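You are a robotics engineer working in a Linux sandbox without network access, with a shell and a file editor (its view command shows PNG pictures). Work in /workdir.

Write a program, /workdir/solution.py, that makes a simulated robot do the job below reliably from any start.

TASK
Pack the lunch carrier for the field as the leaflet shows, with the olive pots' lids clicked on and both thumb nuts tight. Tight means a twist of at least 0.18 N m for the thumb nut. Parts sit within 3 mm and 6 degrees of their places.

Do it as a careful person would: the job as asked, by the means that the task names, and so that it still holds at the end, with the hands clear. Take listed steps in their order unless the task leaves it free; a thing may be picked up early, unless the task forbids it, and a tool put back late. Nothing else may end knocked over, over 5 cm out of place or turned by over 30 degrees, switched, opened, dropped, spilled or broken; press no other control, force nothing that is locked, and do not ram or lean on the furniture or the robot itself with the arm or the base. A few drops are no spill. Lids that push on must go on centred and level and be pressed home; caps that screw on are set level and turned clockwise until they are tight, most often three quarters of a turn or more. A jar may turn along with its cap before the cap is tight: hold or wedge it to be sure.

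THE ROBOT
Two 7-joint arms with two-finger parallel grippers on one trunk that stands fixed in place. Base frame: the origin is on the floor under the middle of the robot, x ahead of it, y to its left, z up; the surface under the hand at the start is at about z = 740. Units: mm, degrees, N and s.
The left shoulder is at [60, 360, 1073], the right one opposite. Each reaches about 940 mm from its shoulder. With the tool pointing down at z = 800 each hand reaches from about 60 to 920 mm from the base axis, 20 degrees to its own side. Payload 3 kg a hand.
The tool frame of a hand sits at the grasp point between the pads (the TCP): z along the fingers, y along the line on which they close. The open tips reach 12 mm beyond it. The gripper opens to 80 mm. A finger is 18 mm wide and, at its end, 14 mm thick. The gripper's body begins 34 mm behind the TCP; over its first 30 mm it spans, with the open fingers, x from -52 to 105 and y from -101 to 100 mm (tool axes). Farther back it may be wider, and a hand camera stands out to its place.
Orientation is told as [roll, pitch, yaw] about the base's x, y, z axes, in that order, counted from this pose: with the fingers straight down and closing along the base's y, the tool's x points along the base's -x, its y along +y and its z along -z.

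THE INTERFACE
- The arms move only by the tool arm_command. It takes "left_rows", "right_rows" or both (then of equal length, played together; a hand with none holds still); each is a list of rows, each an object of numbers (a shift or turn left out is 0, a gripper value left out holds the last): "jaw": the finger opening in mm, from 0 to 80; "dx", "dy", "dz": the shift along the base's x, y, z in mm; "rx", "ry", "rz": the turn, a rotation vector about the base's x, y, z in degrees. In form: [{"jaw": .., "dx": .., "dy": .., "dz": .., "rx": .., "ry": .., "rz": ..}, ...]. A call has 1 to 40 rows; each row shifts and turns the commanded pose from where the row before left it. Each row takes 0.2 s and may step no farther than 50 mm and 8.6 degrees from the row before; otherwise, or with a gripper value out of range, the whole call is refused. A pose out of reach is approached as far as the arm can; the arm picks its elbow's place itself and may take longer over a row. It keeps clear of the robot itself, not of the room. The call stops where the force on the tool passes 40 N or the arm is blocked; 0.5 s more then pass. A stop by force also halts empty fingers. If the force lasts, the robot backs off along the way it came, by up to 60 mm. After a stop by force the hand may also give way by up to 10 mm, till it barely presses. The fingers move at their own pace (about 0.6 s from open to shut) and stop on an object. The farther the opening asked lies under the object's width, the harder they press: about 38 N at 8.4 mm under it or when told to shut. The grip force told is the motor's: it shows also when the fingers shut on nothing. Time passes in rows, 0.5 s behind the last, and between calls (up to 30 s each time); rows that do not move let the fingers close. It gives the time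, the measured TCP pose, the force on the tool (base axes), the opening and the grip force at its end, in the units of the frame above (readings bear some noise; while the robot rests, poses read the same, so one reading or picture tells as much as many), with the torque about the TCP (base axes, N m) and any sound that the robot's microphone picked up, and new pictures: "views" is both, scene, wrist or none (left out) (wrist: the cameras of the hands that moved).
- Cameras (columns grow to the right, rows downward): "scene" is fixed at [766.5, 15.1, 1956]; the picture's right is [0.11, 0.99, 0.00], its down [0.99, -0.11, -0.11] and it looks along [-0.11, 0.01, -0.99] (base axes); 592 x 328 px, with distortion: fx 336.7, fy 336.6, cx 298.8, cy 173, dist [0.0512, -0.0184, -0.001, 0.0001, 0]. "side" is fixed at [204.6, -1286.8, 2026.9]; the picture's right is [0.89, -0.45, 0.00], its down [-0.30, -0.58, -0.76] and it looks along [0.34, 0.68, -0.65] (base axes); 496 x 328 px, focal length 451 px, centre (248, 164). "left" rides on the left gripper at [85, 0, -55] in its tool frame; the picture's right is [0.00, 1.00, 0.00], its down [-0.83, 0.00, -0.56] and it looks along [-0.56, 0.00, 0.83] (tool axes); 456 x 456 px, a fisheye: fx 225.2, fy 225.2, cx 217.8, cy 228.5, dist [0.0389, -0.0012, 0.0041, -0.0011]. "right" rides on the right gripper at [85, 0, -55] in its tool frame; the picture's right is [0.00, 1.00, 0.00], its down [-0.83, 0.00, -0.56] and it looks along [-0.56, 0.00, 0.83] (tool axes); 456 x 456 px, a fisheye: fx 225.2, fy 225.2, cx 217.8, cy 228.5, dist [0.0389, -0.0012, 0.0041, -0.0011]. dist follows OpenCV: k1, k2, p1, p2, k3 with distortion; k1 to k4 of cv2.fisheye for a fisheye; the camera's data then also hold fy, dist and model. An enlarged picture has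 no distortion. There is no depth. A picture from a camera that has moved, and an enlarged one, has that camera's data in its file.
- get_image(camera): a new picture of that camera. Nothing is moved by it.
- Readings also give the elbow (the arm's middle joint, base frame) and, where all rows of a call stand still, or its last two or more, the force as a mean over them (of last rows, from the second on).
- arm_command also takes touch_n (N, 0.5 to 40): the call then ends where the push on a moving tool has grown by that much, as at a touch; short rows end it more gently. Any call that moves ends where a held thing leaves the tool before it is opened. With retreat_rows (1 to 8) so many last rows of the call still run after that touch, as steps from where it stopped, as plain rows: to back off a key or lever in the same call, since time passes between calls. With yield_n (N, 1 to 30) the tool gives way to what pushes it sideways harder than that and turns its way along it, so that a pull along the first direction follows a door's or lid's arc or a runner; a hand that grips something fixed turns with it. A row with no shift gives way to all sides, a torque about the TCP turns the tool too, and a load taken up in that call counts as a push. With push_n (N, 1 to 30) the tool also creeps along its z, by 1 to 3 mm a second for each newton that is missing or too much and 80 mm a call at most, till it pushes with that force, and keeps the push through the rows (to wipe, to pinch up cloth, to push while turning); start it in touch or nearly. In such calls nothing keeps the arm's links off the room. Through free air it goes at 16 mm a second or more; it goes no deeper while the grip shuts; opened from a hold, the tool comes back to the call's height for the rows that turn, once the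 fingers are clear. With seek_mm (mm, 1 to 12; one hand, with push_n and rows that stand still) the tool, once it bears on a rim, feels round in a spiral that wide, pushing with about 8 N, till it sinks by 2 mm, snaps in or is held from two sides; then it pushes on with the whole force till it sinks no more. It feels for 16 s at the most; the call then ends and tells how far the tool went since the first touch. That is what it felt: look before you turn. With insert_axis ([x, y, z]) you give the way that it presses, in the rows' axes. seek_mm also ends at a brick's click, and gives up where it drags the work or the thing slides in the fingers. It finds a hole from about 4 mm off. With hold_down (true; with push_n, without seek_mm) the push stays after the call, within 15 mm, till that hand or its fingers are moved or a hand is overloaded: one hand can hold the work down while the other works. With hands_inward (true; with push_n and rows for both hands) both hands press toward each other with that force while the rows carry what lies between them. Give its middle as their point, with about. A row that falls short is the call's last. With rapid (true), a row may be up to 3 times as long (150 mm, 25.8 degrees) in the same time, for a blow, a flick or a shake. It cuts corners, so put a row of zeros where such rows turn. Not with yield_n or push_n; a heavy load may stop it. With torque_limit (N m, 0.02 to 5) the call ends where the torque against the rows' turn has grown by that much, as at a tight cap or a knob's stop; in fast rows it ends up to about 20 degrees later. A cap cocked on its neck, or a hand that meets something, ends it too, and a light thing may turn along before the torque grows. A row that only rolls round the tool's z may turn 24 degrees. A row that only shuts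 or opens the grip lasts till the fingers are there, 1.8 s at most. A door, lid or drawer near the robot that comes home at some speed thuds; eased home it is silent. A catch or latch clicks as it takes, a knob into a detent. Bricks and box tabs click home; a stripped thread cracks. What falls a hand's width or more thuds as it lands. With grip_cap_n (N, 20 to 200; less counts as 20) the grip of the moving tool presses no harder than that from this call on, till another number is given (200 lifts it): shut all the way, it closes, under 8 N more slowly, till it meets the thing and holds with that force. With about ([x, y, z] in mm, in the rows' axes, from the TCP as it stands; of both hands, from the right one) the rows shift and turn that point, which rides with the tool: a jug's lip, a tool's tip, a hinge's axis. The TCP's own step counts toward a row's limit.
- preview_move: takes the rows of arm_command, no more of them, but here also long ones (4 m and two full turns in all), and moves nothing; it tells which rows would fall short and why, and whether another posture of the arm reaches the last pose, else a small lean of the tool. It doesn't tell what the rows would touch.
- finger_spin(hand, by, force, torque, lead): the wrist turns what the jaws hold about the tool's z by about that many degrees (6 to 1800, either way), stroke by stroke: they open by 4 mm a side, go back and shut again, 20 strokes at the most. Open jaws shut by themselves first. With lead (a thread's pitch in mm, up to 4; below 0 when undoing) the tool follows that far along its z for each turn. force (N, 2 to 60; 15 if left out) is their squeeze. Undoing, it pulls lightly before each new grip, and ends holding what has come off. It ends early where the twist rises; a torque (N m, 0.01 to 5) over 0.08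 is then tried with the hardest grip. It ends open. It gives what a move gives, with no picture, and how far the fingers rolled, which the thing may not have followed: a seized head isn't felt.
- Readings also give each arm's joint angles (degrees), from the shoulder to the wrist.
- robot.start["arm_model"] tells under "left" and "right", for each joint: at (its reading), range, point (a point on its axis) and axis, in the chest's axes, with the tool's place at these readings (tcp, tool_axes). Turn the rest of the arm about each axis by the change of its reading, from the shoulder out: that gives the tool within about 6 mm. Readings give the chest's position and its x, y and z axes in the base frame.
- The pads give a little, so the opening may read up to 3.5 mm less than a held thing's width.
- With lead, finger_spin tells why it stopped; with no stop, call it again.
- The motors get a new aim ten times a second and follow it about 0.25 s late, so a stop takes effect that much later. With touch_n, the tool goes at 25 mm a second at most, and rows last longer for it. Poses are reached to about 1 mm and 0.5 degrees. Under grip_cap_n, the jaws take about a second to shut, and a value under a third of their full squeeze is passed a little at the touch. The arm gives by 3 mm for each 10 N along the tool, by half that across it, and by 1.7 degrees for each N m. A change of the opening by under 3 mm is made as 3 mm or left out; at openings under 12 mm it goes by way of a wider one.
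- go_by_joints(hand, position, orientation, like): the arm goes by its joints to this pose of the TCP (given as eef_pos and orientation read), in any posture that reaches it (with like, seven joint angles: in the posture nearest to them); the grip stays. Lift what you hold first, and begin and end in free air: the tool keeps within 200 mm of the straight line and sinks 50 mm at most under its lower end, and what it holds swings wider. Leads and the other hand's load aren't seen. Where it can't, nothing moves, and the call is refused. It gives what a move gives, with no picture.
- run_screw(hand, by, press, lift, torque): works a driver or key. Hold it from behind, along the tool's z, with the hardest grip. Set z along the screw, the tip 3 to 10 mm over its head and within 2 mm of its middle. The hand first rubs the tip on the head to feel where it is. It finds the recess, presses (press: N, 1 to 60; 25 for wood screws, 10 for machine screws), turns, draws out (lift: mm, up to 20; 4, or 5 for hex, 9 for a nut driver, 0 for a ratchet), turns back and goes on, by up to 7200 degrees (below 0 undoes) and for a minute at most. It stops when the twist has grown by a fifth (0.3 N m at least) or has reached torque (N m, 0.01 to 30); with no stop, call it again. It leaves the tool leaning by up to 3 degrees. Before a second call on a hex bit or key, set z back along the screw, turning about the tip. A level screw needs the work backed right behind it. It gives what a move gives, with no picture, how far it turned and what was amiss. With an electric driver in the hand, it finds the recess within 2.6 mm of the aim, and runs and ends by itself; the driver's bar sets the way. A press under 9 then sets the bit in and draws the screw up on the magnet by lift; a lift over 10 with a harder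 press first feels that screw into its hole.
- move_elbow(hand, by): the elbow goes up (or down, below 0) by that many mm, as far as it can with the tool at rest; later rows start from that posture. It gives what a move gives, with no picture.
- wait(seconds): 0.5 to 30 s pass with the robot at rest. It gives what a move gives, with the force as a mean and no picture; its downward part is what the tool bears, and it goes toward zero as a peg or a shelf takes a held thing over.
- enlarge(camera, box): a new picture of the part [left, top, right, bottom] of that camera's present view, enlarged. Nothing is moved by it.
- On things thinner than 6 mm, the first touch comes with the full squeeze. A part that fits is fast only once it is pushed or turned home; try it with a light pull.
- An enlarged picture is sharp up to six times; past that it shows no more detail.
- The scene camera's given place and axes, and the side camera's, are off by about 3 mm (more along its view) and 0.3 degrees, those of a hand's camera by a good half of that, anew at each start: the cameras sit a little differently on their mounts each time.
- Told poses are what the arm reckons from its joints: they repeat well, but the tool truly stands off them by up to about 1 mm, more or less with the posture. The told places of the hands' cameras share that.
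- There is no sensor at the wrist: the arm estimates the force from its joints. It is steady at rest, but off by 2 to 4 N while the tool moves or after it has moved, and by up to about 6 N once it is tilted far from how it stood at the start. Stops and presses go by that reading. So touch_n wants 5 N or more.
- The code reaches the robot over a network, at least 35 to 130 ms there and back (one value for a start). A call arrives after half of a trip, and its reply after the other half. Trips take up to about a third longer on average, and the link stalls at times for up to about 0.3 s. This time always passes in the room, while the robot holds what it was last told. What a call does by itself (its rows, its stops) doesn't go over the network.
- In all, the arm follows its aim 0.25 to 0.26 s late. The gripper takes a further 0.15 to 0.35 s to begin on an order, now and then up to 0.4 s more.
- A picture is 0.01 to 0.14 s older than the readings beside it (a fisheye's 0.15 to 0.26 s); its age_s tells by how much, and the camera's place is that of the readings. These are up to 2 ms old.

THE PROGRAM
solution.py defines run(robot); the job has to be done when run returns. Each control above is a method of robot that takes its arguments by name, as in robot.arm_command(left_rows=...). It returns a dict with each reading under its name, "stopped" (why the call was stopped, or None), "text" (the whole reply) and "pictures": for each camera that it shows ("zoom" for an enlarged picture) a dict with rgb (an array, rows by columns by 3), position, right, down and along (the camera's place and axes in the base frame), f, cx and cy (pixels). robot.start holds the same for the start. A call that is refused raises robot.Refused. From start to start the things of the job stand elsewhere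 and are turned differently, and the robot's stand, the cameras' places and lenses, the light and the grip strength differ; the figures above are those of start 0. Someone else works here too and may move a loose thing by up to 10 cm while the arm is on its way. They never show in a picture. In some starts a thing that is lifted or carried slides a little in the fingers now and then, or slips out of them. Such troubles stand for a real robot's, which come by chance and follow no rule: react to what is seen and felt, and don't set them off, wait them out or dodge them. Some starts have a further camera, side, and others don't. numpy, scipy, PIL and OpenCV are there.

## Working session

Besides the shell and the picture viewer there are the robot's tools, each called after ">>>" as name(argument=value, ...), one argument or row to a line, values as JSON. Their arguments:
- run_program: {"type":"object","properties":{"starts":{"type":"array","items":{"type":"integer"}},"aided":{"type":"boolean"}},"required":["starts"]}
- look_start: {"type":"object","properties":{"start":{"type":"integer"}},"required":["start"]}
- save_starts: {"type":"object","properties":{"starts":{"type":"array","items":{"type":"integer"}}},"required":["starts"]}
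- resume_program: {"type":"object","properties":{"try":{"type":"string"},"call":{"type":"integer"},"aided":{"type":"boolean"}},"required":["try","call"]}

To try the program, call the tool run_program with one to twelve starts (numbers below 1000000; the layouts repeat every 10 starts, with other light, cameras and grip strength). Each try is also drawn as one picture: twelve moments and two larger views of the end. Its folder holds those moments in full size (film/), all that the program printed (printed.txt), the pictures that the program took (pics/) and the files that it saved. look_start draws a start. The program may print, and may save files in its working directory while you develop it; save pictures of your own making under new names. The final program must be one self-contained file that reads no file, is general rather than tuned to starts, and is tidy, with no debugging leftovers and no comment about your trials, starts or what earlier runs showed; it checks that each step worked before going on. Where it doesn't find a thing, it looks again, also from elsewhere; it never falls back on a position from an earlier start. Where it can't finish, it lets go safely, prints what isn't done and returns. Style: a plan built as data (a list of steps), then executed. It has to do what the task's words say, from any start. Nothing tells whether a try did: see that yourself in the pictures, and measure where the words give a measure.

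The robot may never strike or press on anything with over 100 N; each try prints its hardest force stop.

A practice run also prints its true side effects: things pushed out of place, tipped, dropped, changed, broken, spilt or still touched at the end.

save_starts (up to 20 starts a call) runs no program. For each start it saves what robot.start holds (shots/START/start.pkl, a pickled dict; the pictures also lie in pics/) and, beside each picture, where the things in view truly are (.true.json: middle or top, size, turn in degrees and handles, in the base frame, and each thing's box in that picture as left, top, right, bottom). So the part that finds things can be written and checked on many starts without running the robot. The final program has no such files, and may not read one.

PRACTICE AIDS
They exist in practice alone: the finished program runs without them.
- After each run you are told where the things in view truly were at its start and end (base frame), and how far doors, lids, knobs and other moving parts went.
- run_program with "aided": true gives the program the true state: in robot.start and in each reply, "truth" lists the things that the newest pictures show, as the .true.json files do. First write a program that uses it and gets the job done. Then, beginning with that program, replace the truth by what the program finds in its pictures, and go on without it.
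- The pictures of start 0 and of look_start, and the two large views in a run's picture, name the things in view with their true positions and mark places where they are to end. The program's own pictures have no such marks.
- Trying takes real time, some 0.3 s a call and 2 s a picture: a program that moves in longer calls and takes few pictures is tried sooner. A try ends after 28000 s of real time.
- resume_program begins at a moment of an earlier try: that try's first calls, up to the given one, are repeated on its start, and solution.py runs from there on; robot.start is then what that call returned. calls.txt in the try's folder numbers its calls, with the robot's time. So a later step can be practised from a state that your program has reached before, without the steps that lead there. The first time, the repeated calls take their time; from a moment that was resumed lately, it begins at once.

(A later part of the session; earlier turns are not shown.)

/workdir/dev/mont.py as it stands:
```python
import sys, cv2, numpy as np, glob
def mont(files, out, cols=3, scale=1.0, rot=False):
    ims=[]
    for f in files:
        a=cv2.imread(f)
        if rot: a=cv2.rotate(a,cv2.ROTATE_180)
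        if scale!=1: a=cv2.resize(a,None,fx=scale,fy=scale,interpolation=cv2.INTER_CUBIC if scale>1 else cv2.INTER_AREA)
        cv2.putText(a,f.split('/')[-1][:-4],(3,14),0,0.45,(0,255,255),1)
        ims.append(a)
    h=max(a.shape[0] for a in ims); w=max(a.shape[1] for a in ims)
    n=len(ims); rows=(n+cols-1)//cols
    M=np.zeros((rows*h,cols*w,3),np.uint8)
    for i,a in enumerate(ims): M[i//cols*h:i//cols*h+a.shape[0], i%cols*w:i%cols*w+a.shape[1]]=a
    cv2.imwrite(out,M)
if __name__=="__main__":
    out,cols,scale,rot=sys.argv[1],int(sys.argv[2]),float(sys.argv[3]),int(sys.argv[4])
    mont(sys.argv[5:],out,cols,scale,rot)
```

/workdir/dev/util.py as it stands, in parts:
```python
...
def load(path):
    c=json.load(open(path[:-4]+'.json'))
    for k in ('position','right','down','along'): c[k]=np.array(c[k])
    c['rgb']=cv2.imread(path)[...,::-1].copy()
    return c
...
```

View /workdir/tmp/a.png

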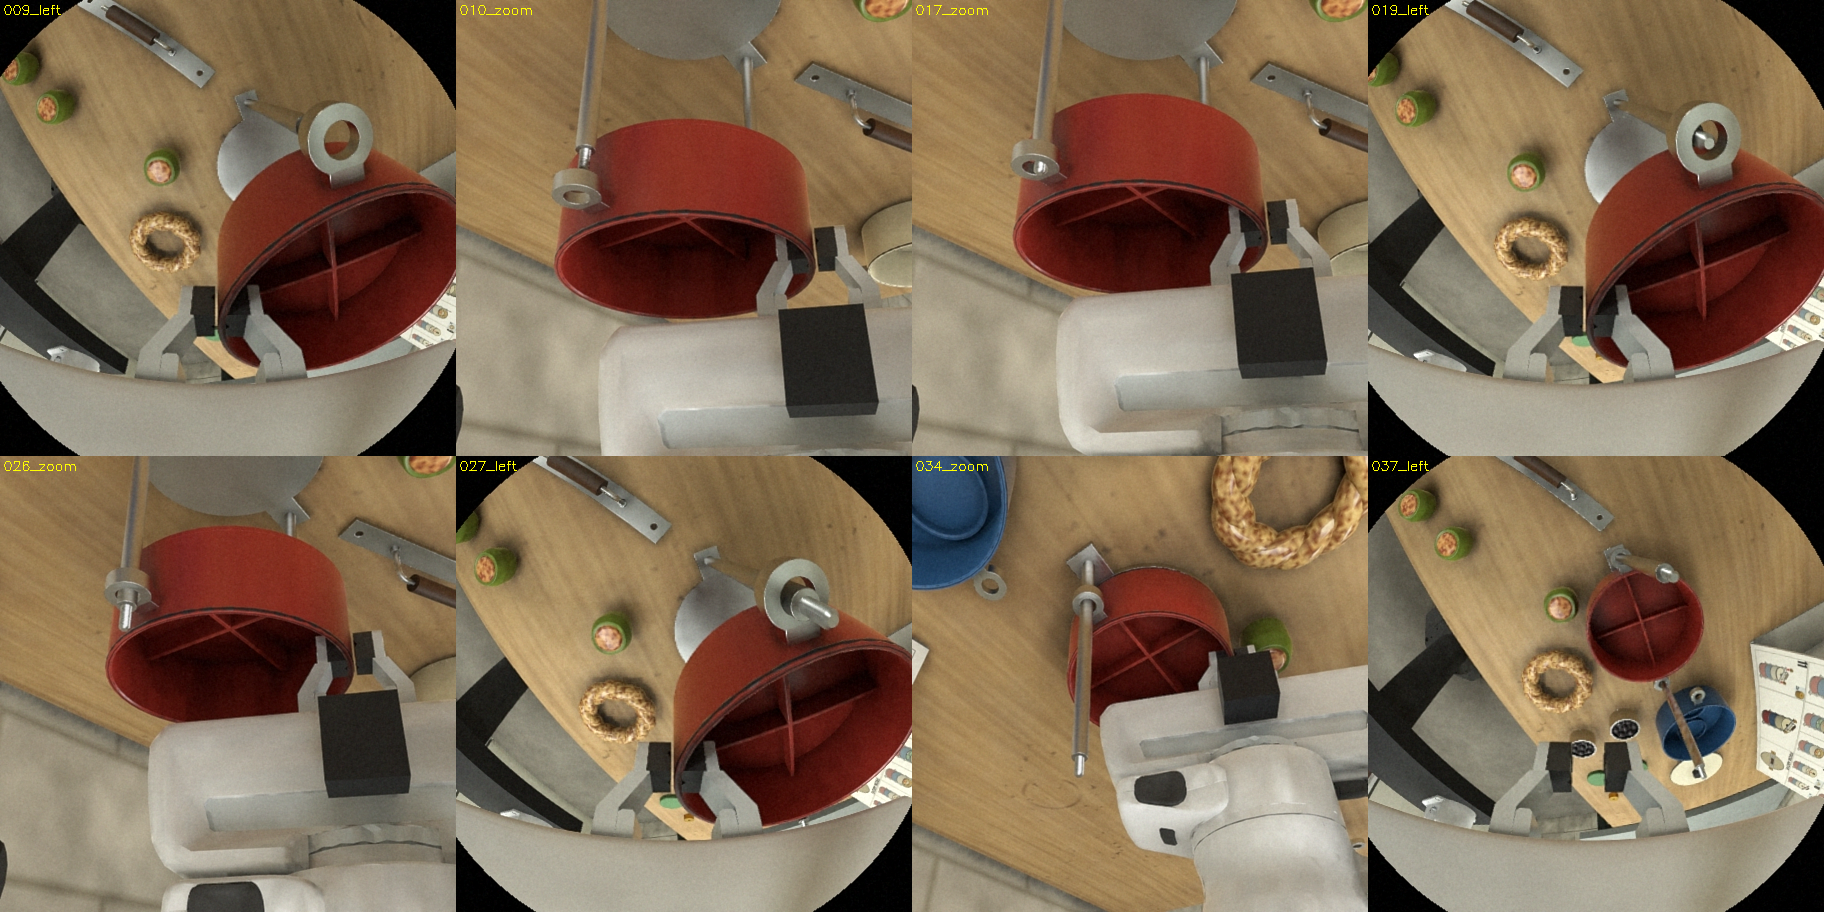

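```bash
cd /workdir; python3 - <<'E'
import pickle,json
s=pickle.load(open('shots/0/start.pkl','rb'))
print(s.keys()); print(s['text'][:1500])
for k,v in s['pictures'].items(): print(k,{a:(b if a!='rgb' else b.shape) for a,b in v.items()})
E
cat runs/010_start10/calls.txt | head -20; for r in runs/009_start0 runs/008_start0; do echo $r; cat $r/printed.txt | cut -c1-260 | tail -22; done
```

```text
dict_keys(['stopped', 'text', 'clock', 'left_eef_pos', 'left_orientation', 'left_wrist_force', 'left_ft_torque', 'left_finger_gap', 'left_finger_force', 'left_joint angles', 'left_elbow', 'right_eef_pos', 'right_orientation', 'right_wrist_force', 'right_ft_torque', 'right_finger_gap', 'right_finger_force', 'right_joint angles', 'right_elbow', 'chest position', 'chest axes', 'pictures', 'arm_model'])
clock: 0.0
left_eef_pos: [458.6, 242.8, 1041.8]
left_orientation: [0.0, 0.0, 0.0]
left_wrist_force: [0.0, 0.0, 0.0]
left_ft_torque: [0.0, 0.0, 0.0]
left_finger_gap: 80.1
left_finger_force: 0.0
left_joint angles: [7.6, -21.2, 8.5, 145.3, 3.7, 55.7, 13.5]
left_elbow: [20.9, 353.1, 1397.1]
right_eef_pos: [595.1, -257.1, 1037.7]
right_orientation: [0.1, -0.1, 0.0]
right_wrist_force: [0.0, 0.0, 0.0]
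right_ft_torque: [0.0, 0.0, 0.0]
right_finger_gap: 80.1
right_finger_force: 0.0
right_joint angles: [6.1, 1.4, 4.8, 121.9, -0.1, 56.6, 10.9]
right_elbow: [149.0, -344.2, 1387.0]
chest position: [-0.1, 0.1, 1072.9]
chest axes: [[1.0, 0.0, 0.0], [0.0, 1.0, 0.0], [0.0, 0.0, 1.0]]
scene {'position': array([ 766.5,   15.1, 1956. ]), 'right': array([0.1142, 0.9935, 0.    ]), 'down': array([ 0.9878, -0.1136, -0.1065]), 'along': array([-0.1058,  0.0122, -0.9943]), 'f': 336.7, 'cx': 298.8, 'cy': 173.0, 'fy': 336.6, 'dist': array([ 0.0512, -0.0184, -0.001 ,  0.0001,  0.    ]), 'model': 'radial', 'age_s': 0.095, 'rgb': (328, 592, 3)}
right {'position': array([ 510.4, -258.3, 1092.4]), 'right': array([9.e-04, 1.e+00, 8.e-04]), 'down': array([ 0.8256, -0.0013,  0.5643]), 'along': array([ 5.643e-01,  2.000e-04, -8.256e-01]), 'f': 225.2, 'cx': 217.8, 'cy': 228.5, 'fy': 225.2, 'dist': array([ 0.0389, -0.0012,  0.0041, -0.0011]), 'model': 'fisheye', 'age_s': 0.235, 'rgb': (456, 456, 3)}
left {'position': array([ 374. ,  242.3, 1098.1]), 'right': array([ 1.e-03,  1.e+00, -1.e-04]), 'down': array([ 8.263e-01, -7.000e-04,  5.632e-01]), 'along': array([ 5.632e-01, -6.000e-04, -8.263e-01]), 'f': 225.2, 'cx': 217.8, 'cy': 228.5, 'fy': 225.2, 'dist': array([ 0.0389, -0.0012,  0.0041, -0.0011]), 'model': 'fisheye', 'age_s': 0.238, 'rgb': (456, 456, 3)}
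side {'position': array([  204.6, -1286.8,  2026.9]), 'right': array([ 0.8918, -0.4524,  0.    ]), 'down': array([-0.2955, -0.5824, -0.7573]), 'along': array([ 0.3426,  0.6754, -0.6531]), 'f': 450.6, 'cx': 248.0, 'cy': 164.0, 'age_s': 0.12, 'rgb': (328, 496, 3)}
1 2.8 s arm_command
2 6.5 s arm_command
3 8.3 s arm_command
4 9.6 s arm_command
5 12.2 s arm_command
6 14.8 s arm_command
7 16.6 s arm_command
8 16.7 s enlarge
9 18.0 s arm_command
10 19.2 s arm_command
11 20.5 s arm_command
12 21.7 s arm_command
13 23.0 s arm_command
14 23.1 s enlarge
15 23.2 s get_image
16 24.5 s arm_command
17 25.8 s arm_command
18 27.0 s arm_command
19 28.4 s arm_command
20 29.6 s arm_command
runs/009_start0
above      [848.6 252.6 848.9] [-0.1, 0.1, -98.1] F [0.1 0.1 1.1] T [-0.01  0.07  0.04] gap 20.1 0.0 t 3.7 []
down       [849.  252.4 787.6] [-0.1, 0.1, -98.0] F [-0.2 -0.4  1. ] T [-0.13  0.01  0.1 ] gap 20.1 0.0 t 5.5 []
grip       [848.7 252.6 788. ] [0.1, 0.1, -98.0] F [ 0.  -0.4  1.4] T [ 0.04 -0.08  0.14] gap 4.8 38.7 t 6.4 []
up         [847.7 252.6 807.5] [0.0, 0.1, -98.0] F [-0.7 -0.5  0.1] T [ 0.09  0.15 -0.03] gap 4.5 38.5 t 8.9 []
wait       [847.7 252.6 807.3] [0.0, 0.1, -98.0] F [-0.7 -0.5 -0.1] T [ 0.11  0.14 -0.01] gap 4.5 37.7 t 19.4 []
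up         [818.3 253.4 917.5] [0.0, 0.0, -98.0] F [-1.3 -2.3 -0.6] T [ 0.15 -0.06  0.03] gap 4.5 37.9 t 21.2 []
down       [848.4 253.3 807.1] [0.0, 0.1, -98.0] F [-0.8 -1.7 -1.8] T [0.1  0.06 0.14] gap 4.5 38.0 t 23.2 []
up         [818.3 252.5 917.1] [-0.1, 0.0, -98.0] F [ 0.1 -0.3 -1.6] T [-0.05  0.2   0.  ] gap 4.5 37.9 t 24.9 []
down       [848.3 252.7 806.9] [0.0, 0.1, -98.0] F [ 0.  -1.2 -1.1] T [0.2  0.17 0.12] gap 4.5 38.4 t 26.8 []
up         [818.1 253.1 917.3] [0.0, 0.0, -98.0] F [-0.6  2.1 -2.6] T [-0.16  0.17  0.02] gap 4.5 37.7 t 28.5 []
down       [847.8 253.  807.3] [0.0, 0.1, -98.0] F [-2.6  0.1 -0.5] T [-0.1  -0.12 -0.06] gap 4.5 38.1 t 30.5 []
up         [817.7 253.1 917.4] [-0.1, 0.1, -98.0] F [0.2 0.4 0.4] T [0.1  0.2  0.03] gap 4.5 37.6 t 32.0 []
down       [847.9 253.1 807.6] [0.0, 0.1, -98.0] F [-2.4 -0.5 -1.6] T [ 0.19 -0.05  0.11] gap 4.5 37.8 t 34.0 []
runs/008_start0
above      [848.9 252.5 849.8] [0.0, 0.0, -98.0] F [ 0.3 -1.2 -1. ] T [0.09 0.04 0.05] gap 20.1 0.1 t 13.1 []
down       [848.3 253.2 789.6] [0.0, 0.0, -98.0] F [-1.5 -1.6  2. ] T [ 0.24 -0.12  0.15] gap 20.1 0.0 t 14.7 []
grip       [848.2 253.3 789.5] [0.0, -0.1, -97.9] F [-1.4 -1.1  1.9] T [ 0.23 -0.13  0.19] gap 4.5 37.8 t 15.8 []
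up         [848.4 252.6 848.8] [-0.2, 0.0, -98.0] F [-0.7 -1.  -1. ] T [-0.01  0.03 -0.05] gap 4.5 38.3 t 17.8 []
STOP stopped in row 4 (left hand): the held thing left the tool; the commanded pose is now the measured one
up         [825.5 253.  933.1] [0.0, 0.0, -97.9] F [-2.8  0.9  1.1] T [ 0.   -0.19 -0.07] gap 0.0 29.7 t 19.2 ['stopped in row 4 (left hand): the held thing left the tool; the commanded pose is now the measured one']
over       [ 751.9   45.6 1000.2] [0.1, 0.2, -113.0] F [-1.1  1.3  2. ] T [-0.18 -0.06  0.09] gap 0.0 29.6 t 21.8 []
over       [751.3  45.1 950.6] [0.1, 0.1, -113.0] F [-0.8 -1.5 -0.1] T [-0.04 -0.05  0.06] gap 0.0 29.5 t 23.3 []
in         [751.4  45.  947. ] [0.1, 0.1, -113.0] F [-0.8 -1.2  0.3] T [0.15 0.07 0.09] gap 0.0 28.9 t 24.6 []
in         [751.4  44.8 943.7] [0.1, 0.1, -113.0] F [-0.4 -1.1  0.4] T [ 0.21 -0.05  0.23] gap 0.0 29.5 t 25.7 []
in         [751.5  45.  941.5] [0.1, 0.1, -113.0] F [-0.1 -1.6  0. ] T [0.14 0.01 0.22] gap 0.0 29.2 t 26.9 []
in         [751.6  44.9 938.1] [0.1, 0.1, -113.0] F [ 0.2 -1.1  0.5] T [0.27 0.01 0.2 ] gap 0.0 29.0 t 28.0 []
in         [751.6  44.6 934.8] [0.1, 0.1, -113.0] F [-0.8 -0.2  0.3] T [-0.09 -0.12  0.06] gap 0.0 29.0 t 29.1 []
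in         [751.5  44.7 932.1] [0.1, 0.1, -113.0] F [-2.3  0.3  0.4] T [-0.13 -0.23  0.11] gap 0.0 29.2 t 30.4 []
in         [751.6  44.7 929.6] [0.1, 0.1, -113.0] F [-1.4  1.7  0. ] T [-0.18 -0.16  0.1 ] gap 0.0 29.2 t 31.5 []
in         [751.5  44.8 926.5] [0.1, 0.1, -113.0] F [-0.7  1.4  1. ] T [-0.04 -0.07  0.17] gap 0.0 29.7 t 32.6 []
in         [751.4  44.9 923.6] [0.1, 0.1, -113.0] F [-1.1  0.8  1. ] T [-0.15 -0.09  0.17] gap 0.0 28.9 t 33.8 []
in         [751.6  44.7 920. ] [0.1, 0.1, -113.0] F [-1.3  1.1  0.6] T [-0.05 -0.21  0.02] gap 0.0 29.2 t 35.0 []
```

View /workdir/runs/010_start10/film.png

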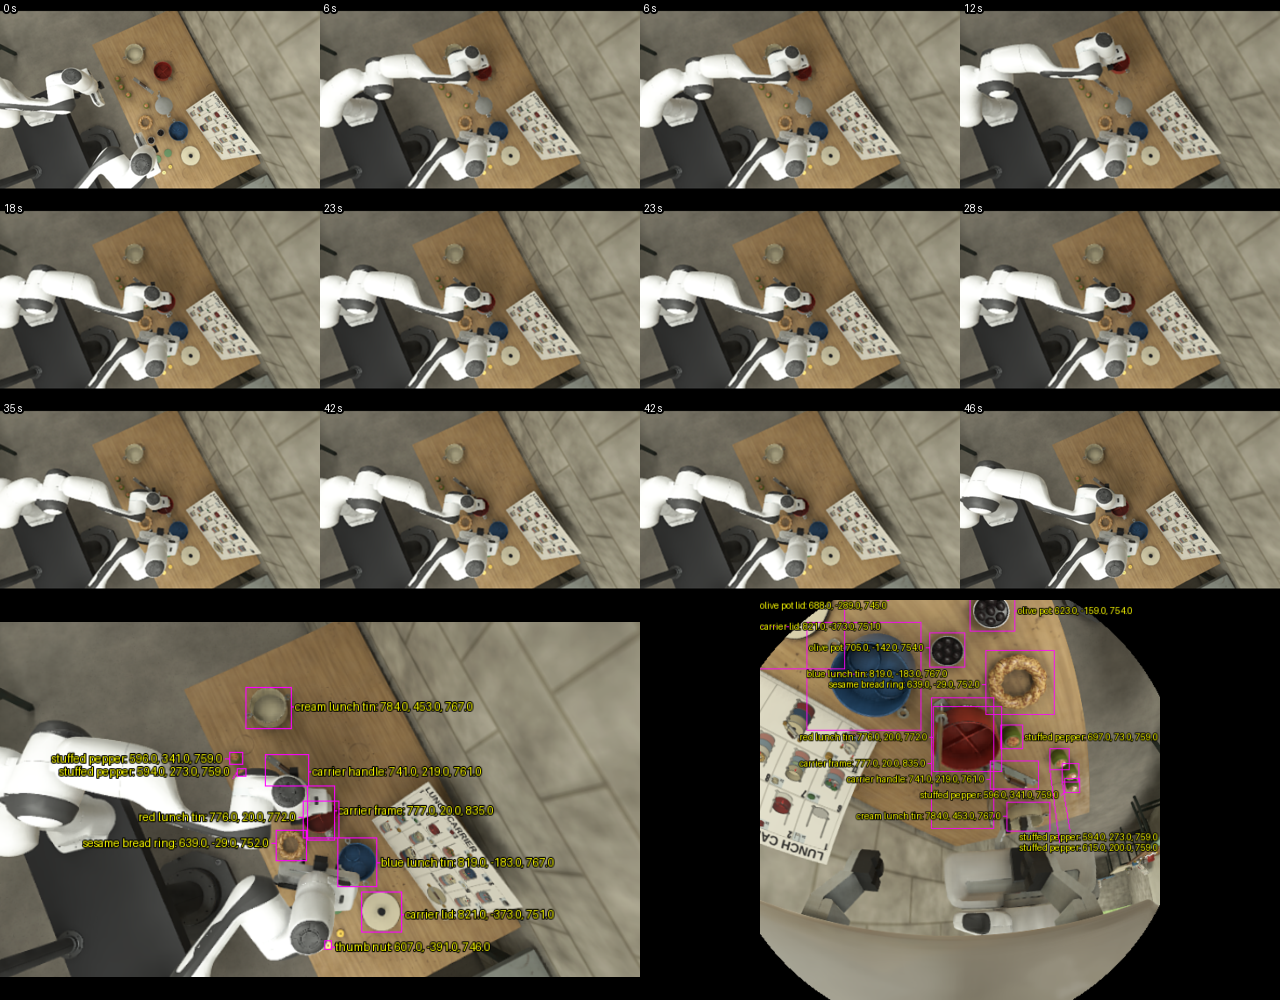

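```bash
cd /workdir; ls -lt tmp pics | head -60; for r in runs/00[2-7]*; do echo $r $(ls $r/pics/*.png | wc -l); done
```

```text
tmp:
total 9204
-rw-r--r-- 1 agent agent 2595153 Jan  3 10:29 a.png
-rw-r--r-- 1 agent agent 1339768 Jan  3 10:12 b.png
-rw-r--r-- 1 agent agent 2426425 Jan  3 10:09 c.png
-rw-r--r-- 1 agent agent 3053484 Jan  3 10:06 scenes.png

pics:
total 0
runs/002_start0 9
runs/003_start0 27
runs/004_start0 24
runs/005_start0 34
runs/006_start0 25
runs/007_start0 13
```

```bash
cd /workdir; python3 dev/mont.py tmp/a.png 4 1 0 $(ls runs/003_start0/pics/*zoom.png | head -12)
```

```text
(no output)
```

View /workdir/tmp/a.png

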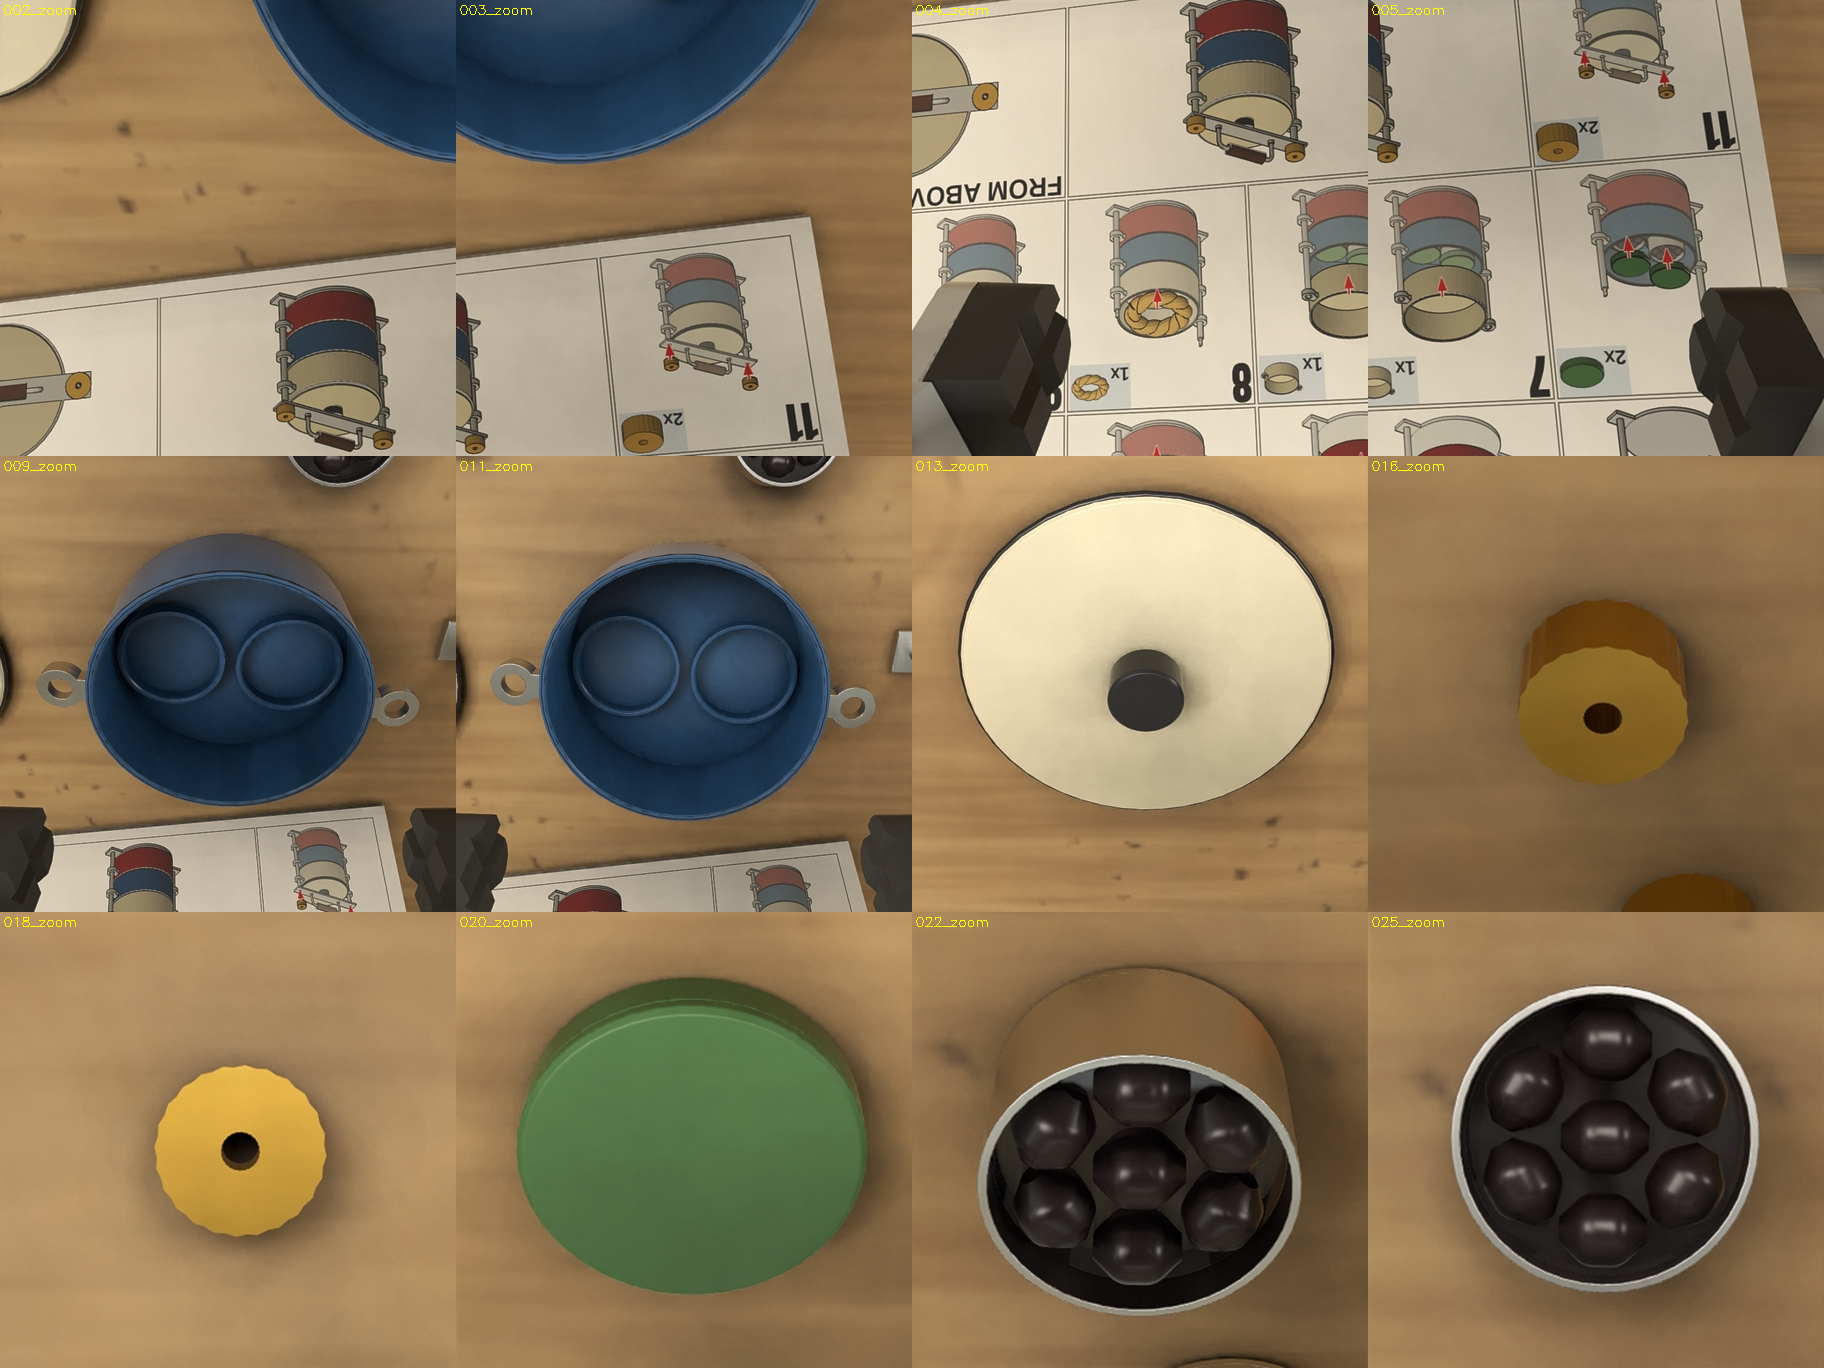

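```bash
cd /workdir; cat > dev/core1.py <<'E'
import numpy as np, cv2, json
from scipy.spatial.transform import Rotation as Rot
np.set_printoptions(precision=1, suppress=True, linewidth=200)
DOWN = np.diag([-1.0, 1.0, -1.0])
UP = np.array([0, 0, 1.0])
TABLE = 740.0
def unit(deg):
    a = np.radians(deg)
    return np.stack([np.cos(a), np.sin(a), 0*a], -1)
def bearing(v): return np.degrees(np.arctan2(v[..., 1], v[..., 0]))
def wrap(a, period=360): return (a + period/2) % period - period/2
def turn(v):
    return Rot.from_rotvec(v, degrees=True).as_matrix()
def attitude(yaw, pitch=0.0):
    yaw, pitch = np.broadcast_arrays(yaw, pitch)
    return Rot.from_euler("ZY", np.stack([yaw, pitch], -1), degrees=True).as_matrix() @ DOWN
def project(cam, P):
    P = np.atleast_2d(np.asarray(P, float)) - cam["position"]
    x, y, z = P @ cam["right"], P @ cam["down"], P @ cam["along"]
    r = np.hypot(x, y) + 1e-9
    t = np.arctan2(r, z); k = cam["dist"]
    s = t * (1 + k[0]*t**2 + k[1]*t**4 + k[2]*t**6 + k[3]*t**8) / r
    return np.stack([cam["f"]*x*s+cam["cx"], cam["f"]*y*s+cam["cy"]], -1)
def outside(*d):
    d = np.stack(np.broadcast_arrays(*d))
    return np.linalg.norm(np.maximum(d, 0), axis=0) + np.minimum(d.max(0), 0)
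def hand_distance(q, gap, sign):
    x, y, z = q[..., 0], q[..., 1], q[..., 2]
    ax, ay = abs(x), abs(y)
    flare = np.clip((-5 - z) / 17, 0, 1)
    return np.min([
        outside(ax - 9 - 1.5*flare, np.maximum(gap/2 - ay, ay - gap/2 - 14 - 11.5*flare), z - 12),
        outside(ax - 26, ay - 101, z + 34),
        outside(abs(x + 40) - 12, ay - 18, z + 43),
        outside(abs(x - 60) - 45, ay - 13, z + 48),
        outside(np.hypot(x, y) - 46, z + 106),
        outside(ax - 35, abs(y - 45*sign) - 47, z + 108)], axis=0)
def ring(c, r, heights, step=3.0):
    pts = unit(np.linspace(0, 360, max(6, int(2*np.pi*r/step)), endpoint=False)) * r + c
    return np.concatenate([pts + h*UP for h in heights])
class Arm:
    def __init__(s, robot, side):
        s.robot, s.side, s.sign = robot, side, 1 if side == "left" else -1
        s.shoulder = np.array([60, 360*s.sign, 1073.0])
        s.take(robot.start); s.aim = (s.p, s.R)
    def take(s, r):
        s.last = r
        s.p = np.array(r[s.side+"_eef_pos"], float)
        s.R = Rot.from_euler("xyz", r[s.side+"_orientation"], degrees=True).as_matrix() @ DOWN
        s.gap = r[s.side+"_finger_gap"]; s.F = np.array(r[s.side+"_wrist_force"]); s.T=np.array(r[s.side+"_ft_torque"])
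        return r
    def slack(s, p, R):
        z = R[..., 2]
        v = p - 207*z - s.shoulder
        a = (v*z).sum(-1)
        return 719.4 - np.hypot(a, np.sqrt((v*v).sum(-1) - a*a) - 88)
    def twist(s, p, R):
        return s.sign * wrap(bearing(R[..., 1]) - 90 - bearing(p - s.shoulder) + 45*s.sign)
    def split(s, p, R):
        ax = np.cross(-UP, R[:, 2]); n = np.linalg.norm(ax)
        tilt = ax / max(n, 1e-9) * np.degrees(np.arctan2(n, -R[2, 2]))
        M = turn(-tilt) @ R @ DOWN
        mid = bearing(p - s.shoulder) - 45*s.sign
        return wrap(bearing(M[:, 0]) - mid) + mid, tilt
    def rows(s, rows, **k):
        return s.take(s.robot.arm_command(**{s.side+"_rows": rows}, **k))
    def go(s, p=None, R=None, jaw=None, step=40, hold=0, **k):
        p0, R0 = s.aim
        p = p0 if p is None else np.array(p, float); R = R0 if R is None else R
        if s.slack(p, R) < 3: print("!! slack", s.slack(p, R))
        (y0, t0), (y1, t1) = s.split(p0, R0), s.split(p, R)
        n = max(1, int(np.ceil(max(np.linalg.norm(p-p0)/step, np.hypot(y1-y0, np.linalg.norm(t1-t0))/8))))
        rows, prev = [], R0
        for i in range(1, n+1):
            Ri = turn(t0+(t1-t0)*i/n) @ turn((y0+(y1-y0)*i/n)*UP) @ DOWN
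            w = Rot.from_matrix(Ri @ prev.T).as_rotvec(degrees=True); prev = Ri
            row = dict(zip(("dx","dy","dz","rx","ry","rz"), map(float, np.r_[(p-p0)/n, w])))
            if jaw is not None: row["jaw"] = float(jaw)
            rows.append(row)
        rows += [{"dx":0.0}]*hold
        s.aim = (p, R)
        while rows:
            r = s.rows(rows[:40], **k); rows=rows[40:]
            if r["stopped"]:
                print("STOP", r["stopped"][:110])
                d = p - p0
                s.aim = (p0 + d*np.clip((s.p-p0)@d/max(d@d,1e-9),0,1), R) if "row's line" in r["stopped"] else (s.p, s.R)
                break
        if np.linalg.norm(s.p-s.aim[0])>2.5: print("off aim", s.p-s.aim[0])
        return r
    def settle(s):
        for _ in range(3):
            d = s.aim[0] - s.p
            if np.hypot(*d[:2]) < 0.35: break
            s.rows([dict(dx=float(d[0]), dy=float(d[1])), {"dx": 0.0}])
    def sync(s): s.aim = (s.p, s.R)
    def jaw(s, v, **k): return s.rows([{"jaw": float(v)}], **k)
    def by(s, d, **k): return s.go(s.aim[0]+np.array(d,float), **k)
    def show(s, t):
        extra=[l[:200] for l in s.last["text"].split("\n") if not l.startswith(("left","right","chest","clock","stopped","truth"))]
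        print(f"{t:10s}", s.p, s.last[s.side+"_orientation"], "F", s.F, "T", list(s.last[s.side+"_ft_torque"]), "gap", s.gap, s.last[s.side+"_finger_force"], "t", s.last["clock"], extra or "")
    def cam(s):
        return dict(f=225.2, cx=217.8, cy=228.5, dist=[0.0389,-0.0012,0.0041,-0.0011], position=s.p + s.R @ [85,0,-55], right=s.R @ [0,1,0], down=s.R @ [-0.826,0,-0.5636], along=s.R @ [-0.5636,0,0.826])
    def zoom(s, P, half):
        c = s.cam(); u = project(c, P)[0]
        h = max(38, half*225/np.linalg.norm(np.array(P)-c["position"]))
        b = [int(u[0]-h), int(u[1]-h), int(u[0]+h), int(u[1]+h)]
        b = [max(b[0],0),max(b[1],0),min(b[2],456),min(b[3],456)]
        return s.robot.enlarge(camera=s.side, box=b)["pictures"]["zoom"]
    def view(s, P, dist, R, **k):
        return s.go(np.array(P) - dist*(R @ [-0.5636,0,0.826]) - R @ [85,0,-55], R, hold=3, **k)
    def rate(s, p, R, gap, pts, cap=5.0):
        pts = pts[np.linalg.norm(pts[:, :2] - p[:, :2].mean(0), axis=1) < 190]
        ok = np.minimum(s.slack(p, R) - 6, 150 - abs(s.twist(p, R)))
        out = np.minimum(ok, cap)
        for i in np.flatnonzero(ok > 0):
            out[i] = min(out[i], hand_distance((pts - p[i]) @ R[i], gap, s.sign).min(initial=cap))
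        return out
E
cat > dev/aid.py <<'E'
SIZE = {"pepper":(20.5,38),"pot":(24,28),"pot lid":(28,10),"bread":(53,24),"cover":(66,10),"nut":(13,13),"red":(66.5,54),"blue":(66.5,54),"cream":(66.5,54)}
NAMES = {"carrier frame":"frame","red lunch tin":"red","blue lunch tin":"blue","cream lunch tin":"cream","stuffed pepper":"pepper","olive pot":"pot","olive pot lid":"pot lid","sesame bread ring":"bread","carrier lid":"cover","carrier handle":"handle","thumb nut":"nut"}
def truth(robot, show=()):
    t = robot.get_image(camera="scene")["truth"]
    t = t["things"] if isinstance(t, dict) else t
    out = []
    for o in t:
        k = NAMES.get(o["name"], o["name"])
        out.append(dict(kind=k, p=np.array([*o["centre"][:2], o["foot_top_z"][0]]), yaw=o["yaw"]))
        if k in show: print("   true", k, o["centre"], o["yaw"], o["tilt"], o["foot_top_z"])
    return out
def points(things, skip=None):
    P = []
    for o in things:
        if o is skip: continue
        k, p = o["kind"], o["p"]
        if k == "frame":
            for sg in (1, -1): P.append(ring(p + sg*79*unit(o["yaw"]), 4.5, np.arange(10, 191, 12)))
        elif k == "handle":
            P += [ring(p + t*unit(o["yaw"]), 7, [20, 41], 6) for t in range(-42, 43, 7)]
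        elif k in ("red", "blue", "cream"):
            P += [ring(p, 62, [54, 44, 30], 2.5), ring(p, 66.5, [54, 30])]
        elif k in SIZE:
            r, h = SIZE[k]; P.append(ring(p, r, [h, h*0.6]))
    return np.concatenate(P)
def plan_round(arm, things, o, target, tip, gap, pitches, offsets, wide):
    yaws = np.arange(-180, 180, 5.0); best = None
    A = points(things, o)
    for pitch in pitches:
        for off in offsets:
            R = attitude(yaws, pitch)
            rel = off*-unit(yaws) + (tip + 12*np.cos(np.radians(pitch)))*UP - 6*np.sin(np.radians(pitch))*-unit(yaws)
            b = arm.rate(target + rel, R, gap, A); j = np.argmax(b - 0.002*abs(arm.twist(target + rel, R)))
            cost = 0.04*abs(pitch) + 0.15*abs(off)
            if best and b[j] - cost < best[0]: continue
            a = arm.rate(o["p"] + rel, R, wide, A, 8); i = np.argmax(a - 0.004*abs(arm.twist(o["p"] + rel, R) - arm.twist(target + rel[j], R[j])))
            sc = min(a[i], b[j]) - cost
            if best is None or sc > best[0]: best = (sc, o["p"] + rel[i], R[i], target + rel[j], R[j], (pitch, off, yaws[i], yaws[j], round(a[i],1), round(b[j],1)))
    print("plan", o["kind"], best[-1])
    return best[1:5]
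def at(p, z): return np.array([p[0], p[1], z])
def move_round(arm, things, o, target, tip, width, pitches, offsets, pics=True):
    p0, R0, p1, R1 = plan_round(arm, things, o, target, tip, width+3, pitches, offsets, width+14)
    arm.go(at(p0, 990), R0, jaw=min(80, width+14)); arm.go(p0 + 30*UP); arm.go(p0, step=12, hold=1); arm.settle()
    arm.jaw(width-9, grip_cap_n=20); arm.show("grip"); g = arm.gap
    arm.go(at(p0, 990)); arm.go(at(p1, 990), R1, hold=3)
    if pics: arm.zoom(arm.p + arm.R @ (R1.T @ (target + 10*UP - p1)), 45)
    arm.go(p1 + 30*UP, step=25, hold=1); arm.settle(); arm.show("above")
    if pics: arm.robot.get_image(camera=arm.side)
    arm.go(p1 - 3*UP, step=2, touch_n=6); arm.show("down"); print("   left over", arm.p - p1)
    arm.jaw(g + 5); arm.show("open")
    arm.by([0,0,30], step=8); arm.show("out"); arm.go(at(p1, 990))
    o["p"] = target
def move_tin(arm, things, o, frame, z, drag=None):
    best = None; A = points(things, o)
    for e in (67, 113, -67, -113):
      for half in (0, 180):
        b1 = frame["yaw"] + half + e
        cam = 1 if wrap(-e, 180) > 0 else -1
        p1 = at(frame["p"], z + 48) + 63.5*unit(b1); R1 = attitude(b1 + 90*cam + 180)
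        for h0 in (0, 180):
            b0 = o["yaw"] + h0 + e
            p0 = o["p"] + 48*UP + 63.5*unit(b0); R0 = attitude(b0 + 90*cam + 180)
            sc = min(arm.rate(p0[None], R0[None], 20, A, 12)[0], arm.rate(p1[None], R1[None], 12, points([frame]), 12)[0]) - 0.01*(p0[0] + p1[0])
            if best is None or sc > best[0]: best = (sc, p0, R0, p1, R1, (e, b0, b1))
    _, p0, R0, p1, R1, info = best; print("plan", o["kind"], info)
    arm.go(at(p0, 990), R0, jaw=20); arm.go(p0 + 30*UP); arm.go(p0, step=12, hold=1); arm.settle()
    arm.jaw(0, grip_cap_n=200); arm.show("grip")
    arm.go(at(p0, 995), step=30); arm.go(at(p1, 995), R1, step=30); arm.go(at(p1, 948), step=20, hold=3, views="wrist"); arm.settle()
    for k in range(9):
        r = arm.go(at(p1, 905) + (0 if k == 0 else 1.2*unit(100*k)), step=3, touch_n=5); arm.show("in")
        if not r["stopped"]: break
        arm.by([0,0,2])
    arm.go(p1 + 8*UP, step=10, touch_n=8); arm.go(p1 - 5*UP, step=1, touch_n=6); arm.show("seated"); print("   left over", arm.p - p1)
    if drag is not None: arm.by(drag, step=4, hold=2); frame["p"] = frame["p"] + drag
    arm.jaw(14); arm.go(at(arm.aim[0], 990), step=30)
    o["p"] = at(frame["p"], z)
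def park(arm): arm.go([520, 420*arm.sign, 1050], attitude(0), jaw=80)
def one(T, k): return [o for o in T if o["kind"] == k][0]
def every(T, k): return [o for o in T if o["kind"] == k]
E
cat dev/core1.py dev/aid.py > solution.py; cat >> solution.py <<'E'
def run(robot):
    L, R = Arm(robot,"left"), Arm(robot,"right")
    park(L); park(R); T = truth(robot); F = one(T,"frame")
    move_tin(L, T, one(T,"red"), F, 745, np.array([-35.,0,0])); park(L)
    T = truth(robot, ("frame","red")); F = one(T,"frame"); C = one(T,"red")["p"]
    for o, a in zip(every(T,"pepper"), (45, 135, -45, -135)):
        move_round(L, T, o, at(C, 751) + 36.8*unit(F["yaw"]+a), 21, 41, (-10,-5,0,5,10,15), (-4,0,4))
    L.view(at(C,790), 260, attitude(0,30)); L.zoom(at(C,790), 95)
    park(L); T = truth(robot, ("frame","red","pepper")); F = one(T,"frame")
    move_tin(R, T, one(T,"blue"), F, 796); park(R)
    T = truth(robot, ("frame","red","blue"))
E
cat > dev/fake.py <<'E'
import sys, json, pickle, numpy as np, importlib.util
from scipy.spatial.transform import Rotation as Rot
class Fake:
    class Refused(Exception): pass
    def __init__(s, n):
        s.start = pickle.load(open(f'/workdir/shots/{n}/start.pkl','rb')); s.r = dict(s.start)
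        s.t = json.load(open(f'/workdir/shots/{n}/pics/000_scene.true.json'))['things']
    def arm_command(s, **k):
        r = dict(s.r)
        for side in ('left','right'):
            for w in k.get(side+'_rows', []):
                d=np.array([w.get(a,0) for a in ('dx','dy','dz')]); v=np.array([w.get(a,0) for a in ('rx','ry','rz')])
                assert np.linalg.norm(d)<=50 and np.linalg.norm(v)<=8.6
                r[side+'_eef_pos'] = np.array(r[side+'_eef_pos'])+d
                r[side+'_orientation'] = (Rot.from_rotvec(v,degrees=True)*Rot.from_euler('xyz',r[side+'_orientation'],degrees=True)).as_euler('xyz',degrees=True)
        s.r = r; return r
    def get_image(s, **k): return dict(s.r, truth=s.t)
    def enlarge(s, **k): return dict(s.r, pictures={'zoom':None})
if __name__=="__main__":
    sys.path.insert(0,'/workdir'); import solution; solution.run(Fake(sys.argv[1]))
E
time python3 dev/fake.py 0 | grep -E "plan|!!"
```

```text
plan red (67, 172.0, 157.0)
!! slack 1.37571454085014
!! slack 0.4953648020324408
plan pepper (15, -4, np.float64(-140.0), np.float64(170.0), np.float64(8.0), np.float64(-39.2))
!! slack -30.698674896874536
!! slack -29.293501860117203
!! slack -33.63284606314494
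!! slack -29.62895117721348
!! slack -30.698674896874536
plan pepper (15, -4, np.float64(170.0), np.float64(175.0), np.float64(8.0), np.float64(-32.5))
!! slack -23.988216177297772
!! slack -22.570453330286455
!! slack -26.948910535768164
!! slack -22.908942928621173
!! slack -23.988216177297772
plan pepper (15, 0, np.float64(160.0), np.float64(155.0), np.float64(8.0), np.float64(-0.3))
plan pepper (-10, 0, np.float64(-20.0), np.float64(0.0), np.float64(8.0), np.float64(-0.0))
!! slack -198.52056281348575
plan blue (113, 199.0, 203.0)
real	0m0.895s
user	0m0.867s
sys	0m0.114s
```

```bash
cd /workdir; sed -i 's/attitude(0,30)/attitude(180,30)/' solution.py; python3 dev/fake.py 0 | grep -E "plan blue|!!" | tail -3
```

```text
!! slack -22.908942928621173
!! slack -23.988216177297772
plan blue (113, 199.0, 203.0)
```

>>> run_program(
  starts=[10],
  aided=true,
)

```text
start 10: the program ran to its end; ended at 207 s after 115 calls; force stops 1, the hardest at 45 N; side effects: none; picture: runs/011_start10/film.png
truly, at the start (base frame, mm): carrier frame middle [810.0, 20.0, 835.0], turned -90.0 degrees; red lunch tin middle [911.0, 245.0, 767.0], turned -75.0 degrees; stuffed pepper middle [596.0, 341.0, 759.0], turned -81.0 degrees; stuffed pepper middle [594.0, 273.0, 759.0], turned -66.0 degrees; stuffed pepper middle [615.0, 200.0, 759.0], turned -50.0 degrees; stuffed pepper middle [697.0, 73.0, 759.0], turned -11.0 degrees; blue lunch tin middle [819.0, -183.0, 767.0], turned -94.0 degrees; olive pot middle [623.0, -159.0, 754.0], turned -91.0 degrees; olive pot middle [705.0, -142.0, 754.0], turned -98.0 degrees; cream lunch tin middle [784.0, 453.0, 767.0], turned 1.0 degrees; sesame bread ring middle [639.0, -29.0, 752.0], turned -78.0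 degrees; carrier lid middle [821.0, -373.0, 751.0], turned -99.0 degrees; carrier handle middle [741.0, 219.0, 761.0], turned -64.0 degrees; olive pot lid middle [605.0, -294.0, 745.0], turned -93.0 degrees; olive pot lid middle [688.0, -289.0, 745.0], turned -112.0 degrees; thumb nut middle [607.0, -391.0, 746.0], turned -78.0 degrees
truly, at the end (base frame, mm): carrier frame middle [777.0, 19.0, 835.0], turned -89.0 degrees; red lunch tin middle [776.0, 19.0, 772.0], turned -89.0 degrees; stuffed pepper middle [803.0, -6.0, 771.0], turned -105.0 degrees; stuffed pepper middle [803.0, 45.0, 771.0], turned -81.0 degrees; stuffed pepper middle [751.0, -8.0, 771.0], turned -60.0 degrees; stuffed pepper middle [749.0, 45.0, 771.0], turned -21.0 degrees; blue lunch tin middle [777.0, 18.0, 822.0], turned -89.0 degrees; olive pot middle [623.0, -159.0, 754.0], turned -91.0 degrees; olive pot middle [705.0, -142.0, 754.0], turned -98.0 degrees; cream lunch tin middle [784.0, 453.0, 767.0], turned 1.0 degrees; sesame bread ring middle [639.0, -29.0, 752.0], turned -78.0 degrees; carrier lid middle [821.0, -373.0, 751.0], turned -99.0 degrees; carrier handle middle [741.0, 219.0, 761.0], turned -64.0 degrees; olive pot lid middle [605.0, -294.0, 745.0], turned -93.0 degrees; olive pot lid middle [688.0, -289.0, 745.0], turned -112.0 degrees; thumb nut middle [607.0, -391.0, 746.0], turned -78.0 degrees
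0.0), np.float64(8.0), np.float64(-0.4))
grip       [697.5  72.2 772.5] [-0.2, -0.1, 150.2] F [-0.3  0.9  1.2] T [-0.12, 0.0, 0.02] gap 38.1 20.2 t 149.7 
STOP stopped in row 6 (left hand): the force on the tool passed its limit at 45 N (the readings are from after the 
above      [750.1  44.7 895. ] [-0.4, 0.1, 140.2] F [0.7 1.2 0. ] T [-0.02, -0.04, 0.05] gap 37.8 19.3 t 155.1 ['stops so far: 1, the hardest at 45 N']
STOP stopped in row 3 (left hand): the force on the tool changed by as much as was asked; the commanded pose now li
down       [750.1  44.3 894.9] [-0.2, 0.4, 140.2] F [-0.6  0.1  2.2] T [-0.03, -0.1, 0.02] gap 37.8 19.3 t 156.5 ['stops so far: 1, the hardest at 45 N']
   left over [  0.6  -0.3 110.9]
open       [750.2  44.5 895.3] [0.1, 0.4, 140.2] F [0.3 1.5 2.9] T [-0.16, -0.05, -0.02] gap 42.9 0.0 t 157.7 ['heard: thud', 'stops so far: 1, the hardest at 45 N']
out        [749.7  44.6 924.5] [0.2, 0.5, 140.2] F [-1.4  0.7  0.2] T [-0.1, -0.25, 0.08] gap 42.9 0.1 t 159.2 ['stops so far: 1, the hardest at 45 N']
off aim [-1.2 -2.   1. ]
   true frame [777.0, 19.0, 835.0] -89.0 0 [740.0, 930.0]
   true red [776.0, 19.0, 772.0] -89.0 0 [745.0, 799.0]
   true pepper [803.0, -6.0, 771.0] -105.0 0 [752.0, 790.0]
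   true pepper [803.0, 45.0, 771.0] -81.0 0 [752.0, 790.0]
   true pepper [751.0, -8.0, 771.0] -60.0 0 [752.0, 790.0]
   true pepper [749.0, 45.0, 771.0] -21.0 0 [752.0, 790.0]
plan blue (113, 199.0, 204.0)
grip       [ 758.7 -203.4  787.7] [-0.1, 0.0, 109.1] F [-0.8 -0.2  0.7] T [0.07, -0.11, 0.09] gap 4.5 35.4 t 179.4 ['stops so far: 1, the hardest at 45 N']
STOP stopped in row 10 (right hand): the force on the tool changed by as much as was asked; the commanded pose now 
in         [718.3  -6.9 924.4] [-0.1, -0.1, 114.2] F [-1.9  0.3 -1.9] T [0.05, -0.14, 0.14] gap 4.5 36.4 t 191.3 ['stops so far: 1, the hardest at 45 N']
in         [718.5  -6.2 905.2] [-0.1, -0.1, 114.2] F [-1.3  0.2 -1.7] T [-0.06, 0.02, 0.28] gap 4.5 35.8 t 194.3 ['stops so far: 1, the hardest at 45 N']
STOP stopped in row 13 (right hand): the force on the tool changed by as much as was asked; the commanded pose now 
seated     [718.5  -7.3 842.4] [-0.4, 0.0, 114.2] F [-0.9 -0.5  0.3] T [0.06, -0.17, 0.05] gap 4.5 35.2 t 200.5 ['stops so far: 1, the hardest at 45 N']
   left over [-0.5 -0.5 -1.6]
   true frame [777.0, 19.0, 835.0] -89.0 0 [740.0, 930.0]
   true red [776.0, 19.0, 772.0] -89.0 0 [745.0, 799.0]
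   true blue [777.0, 18.0, 822.0] -89.0 0 [795.0, 849.0]
```

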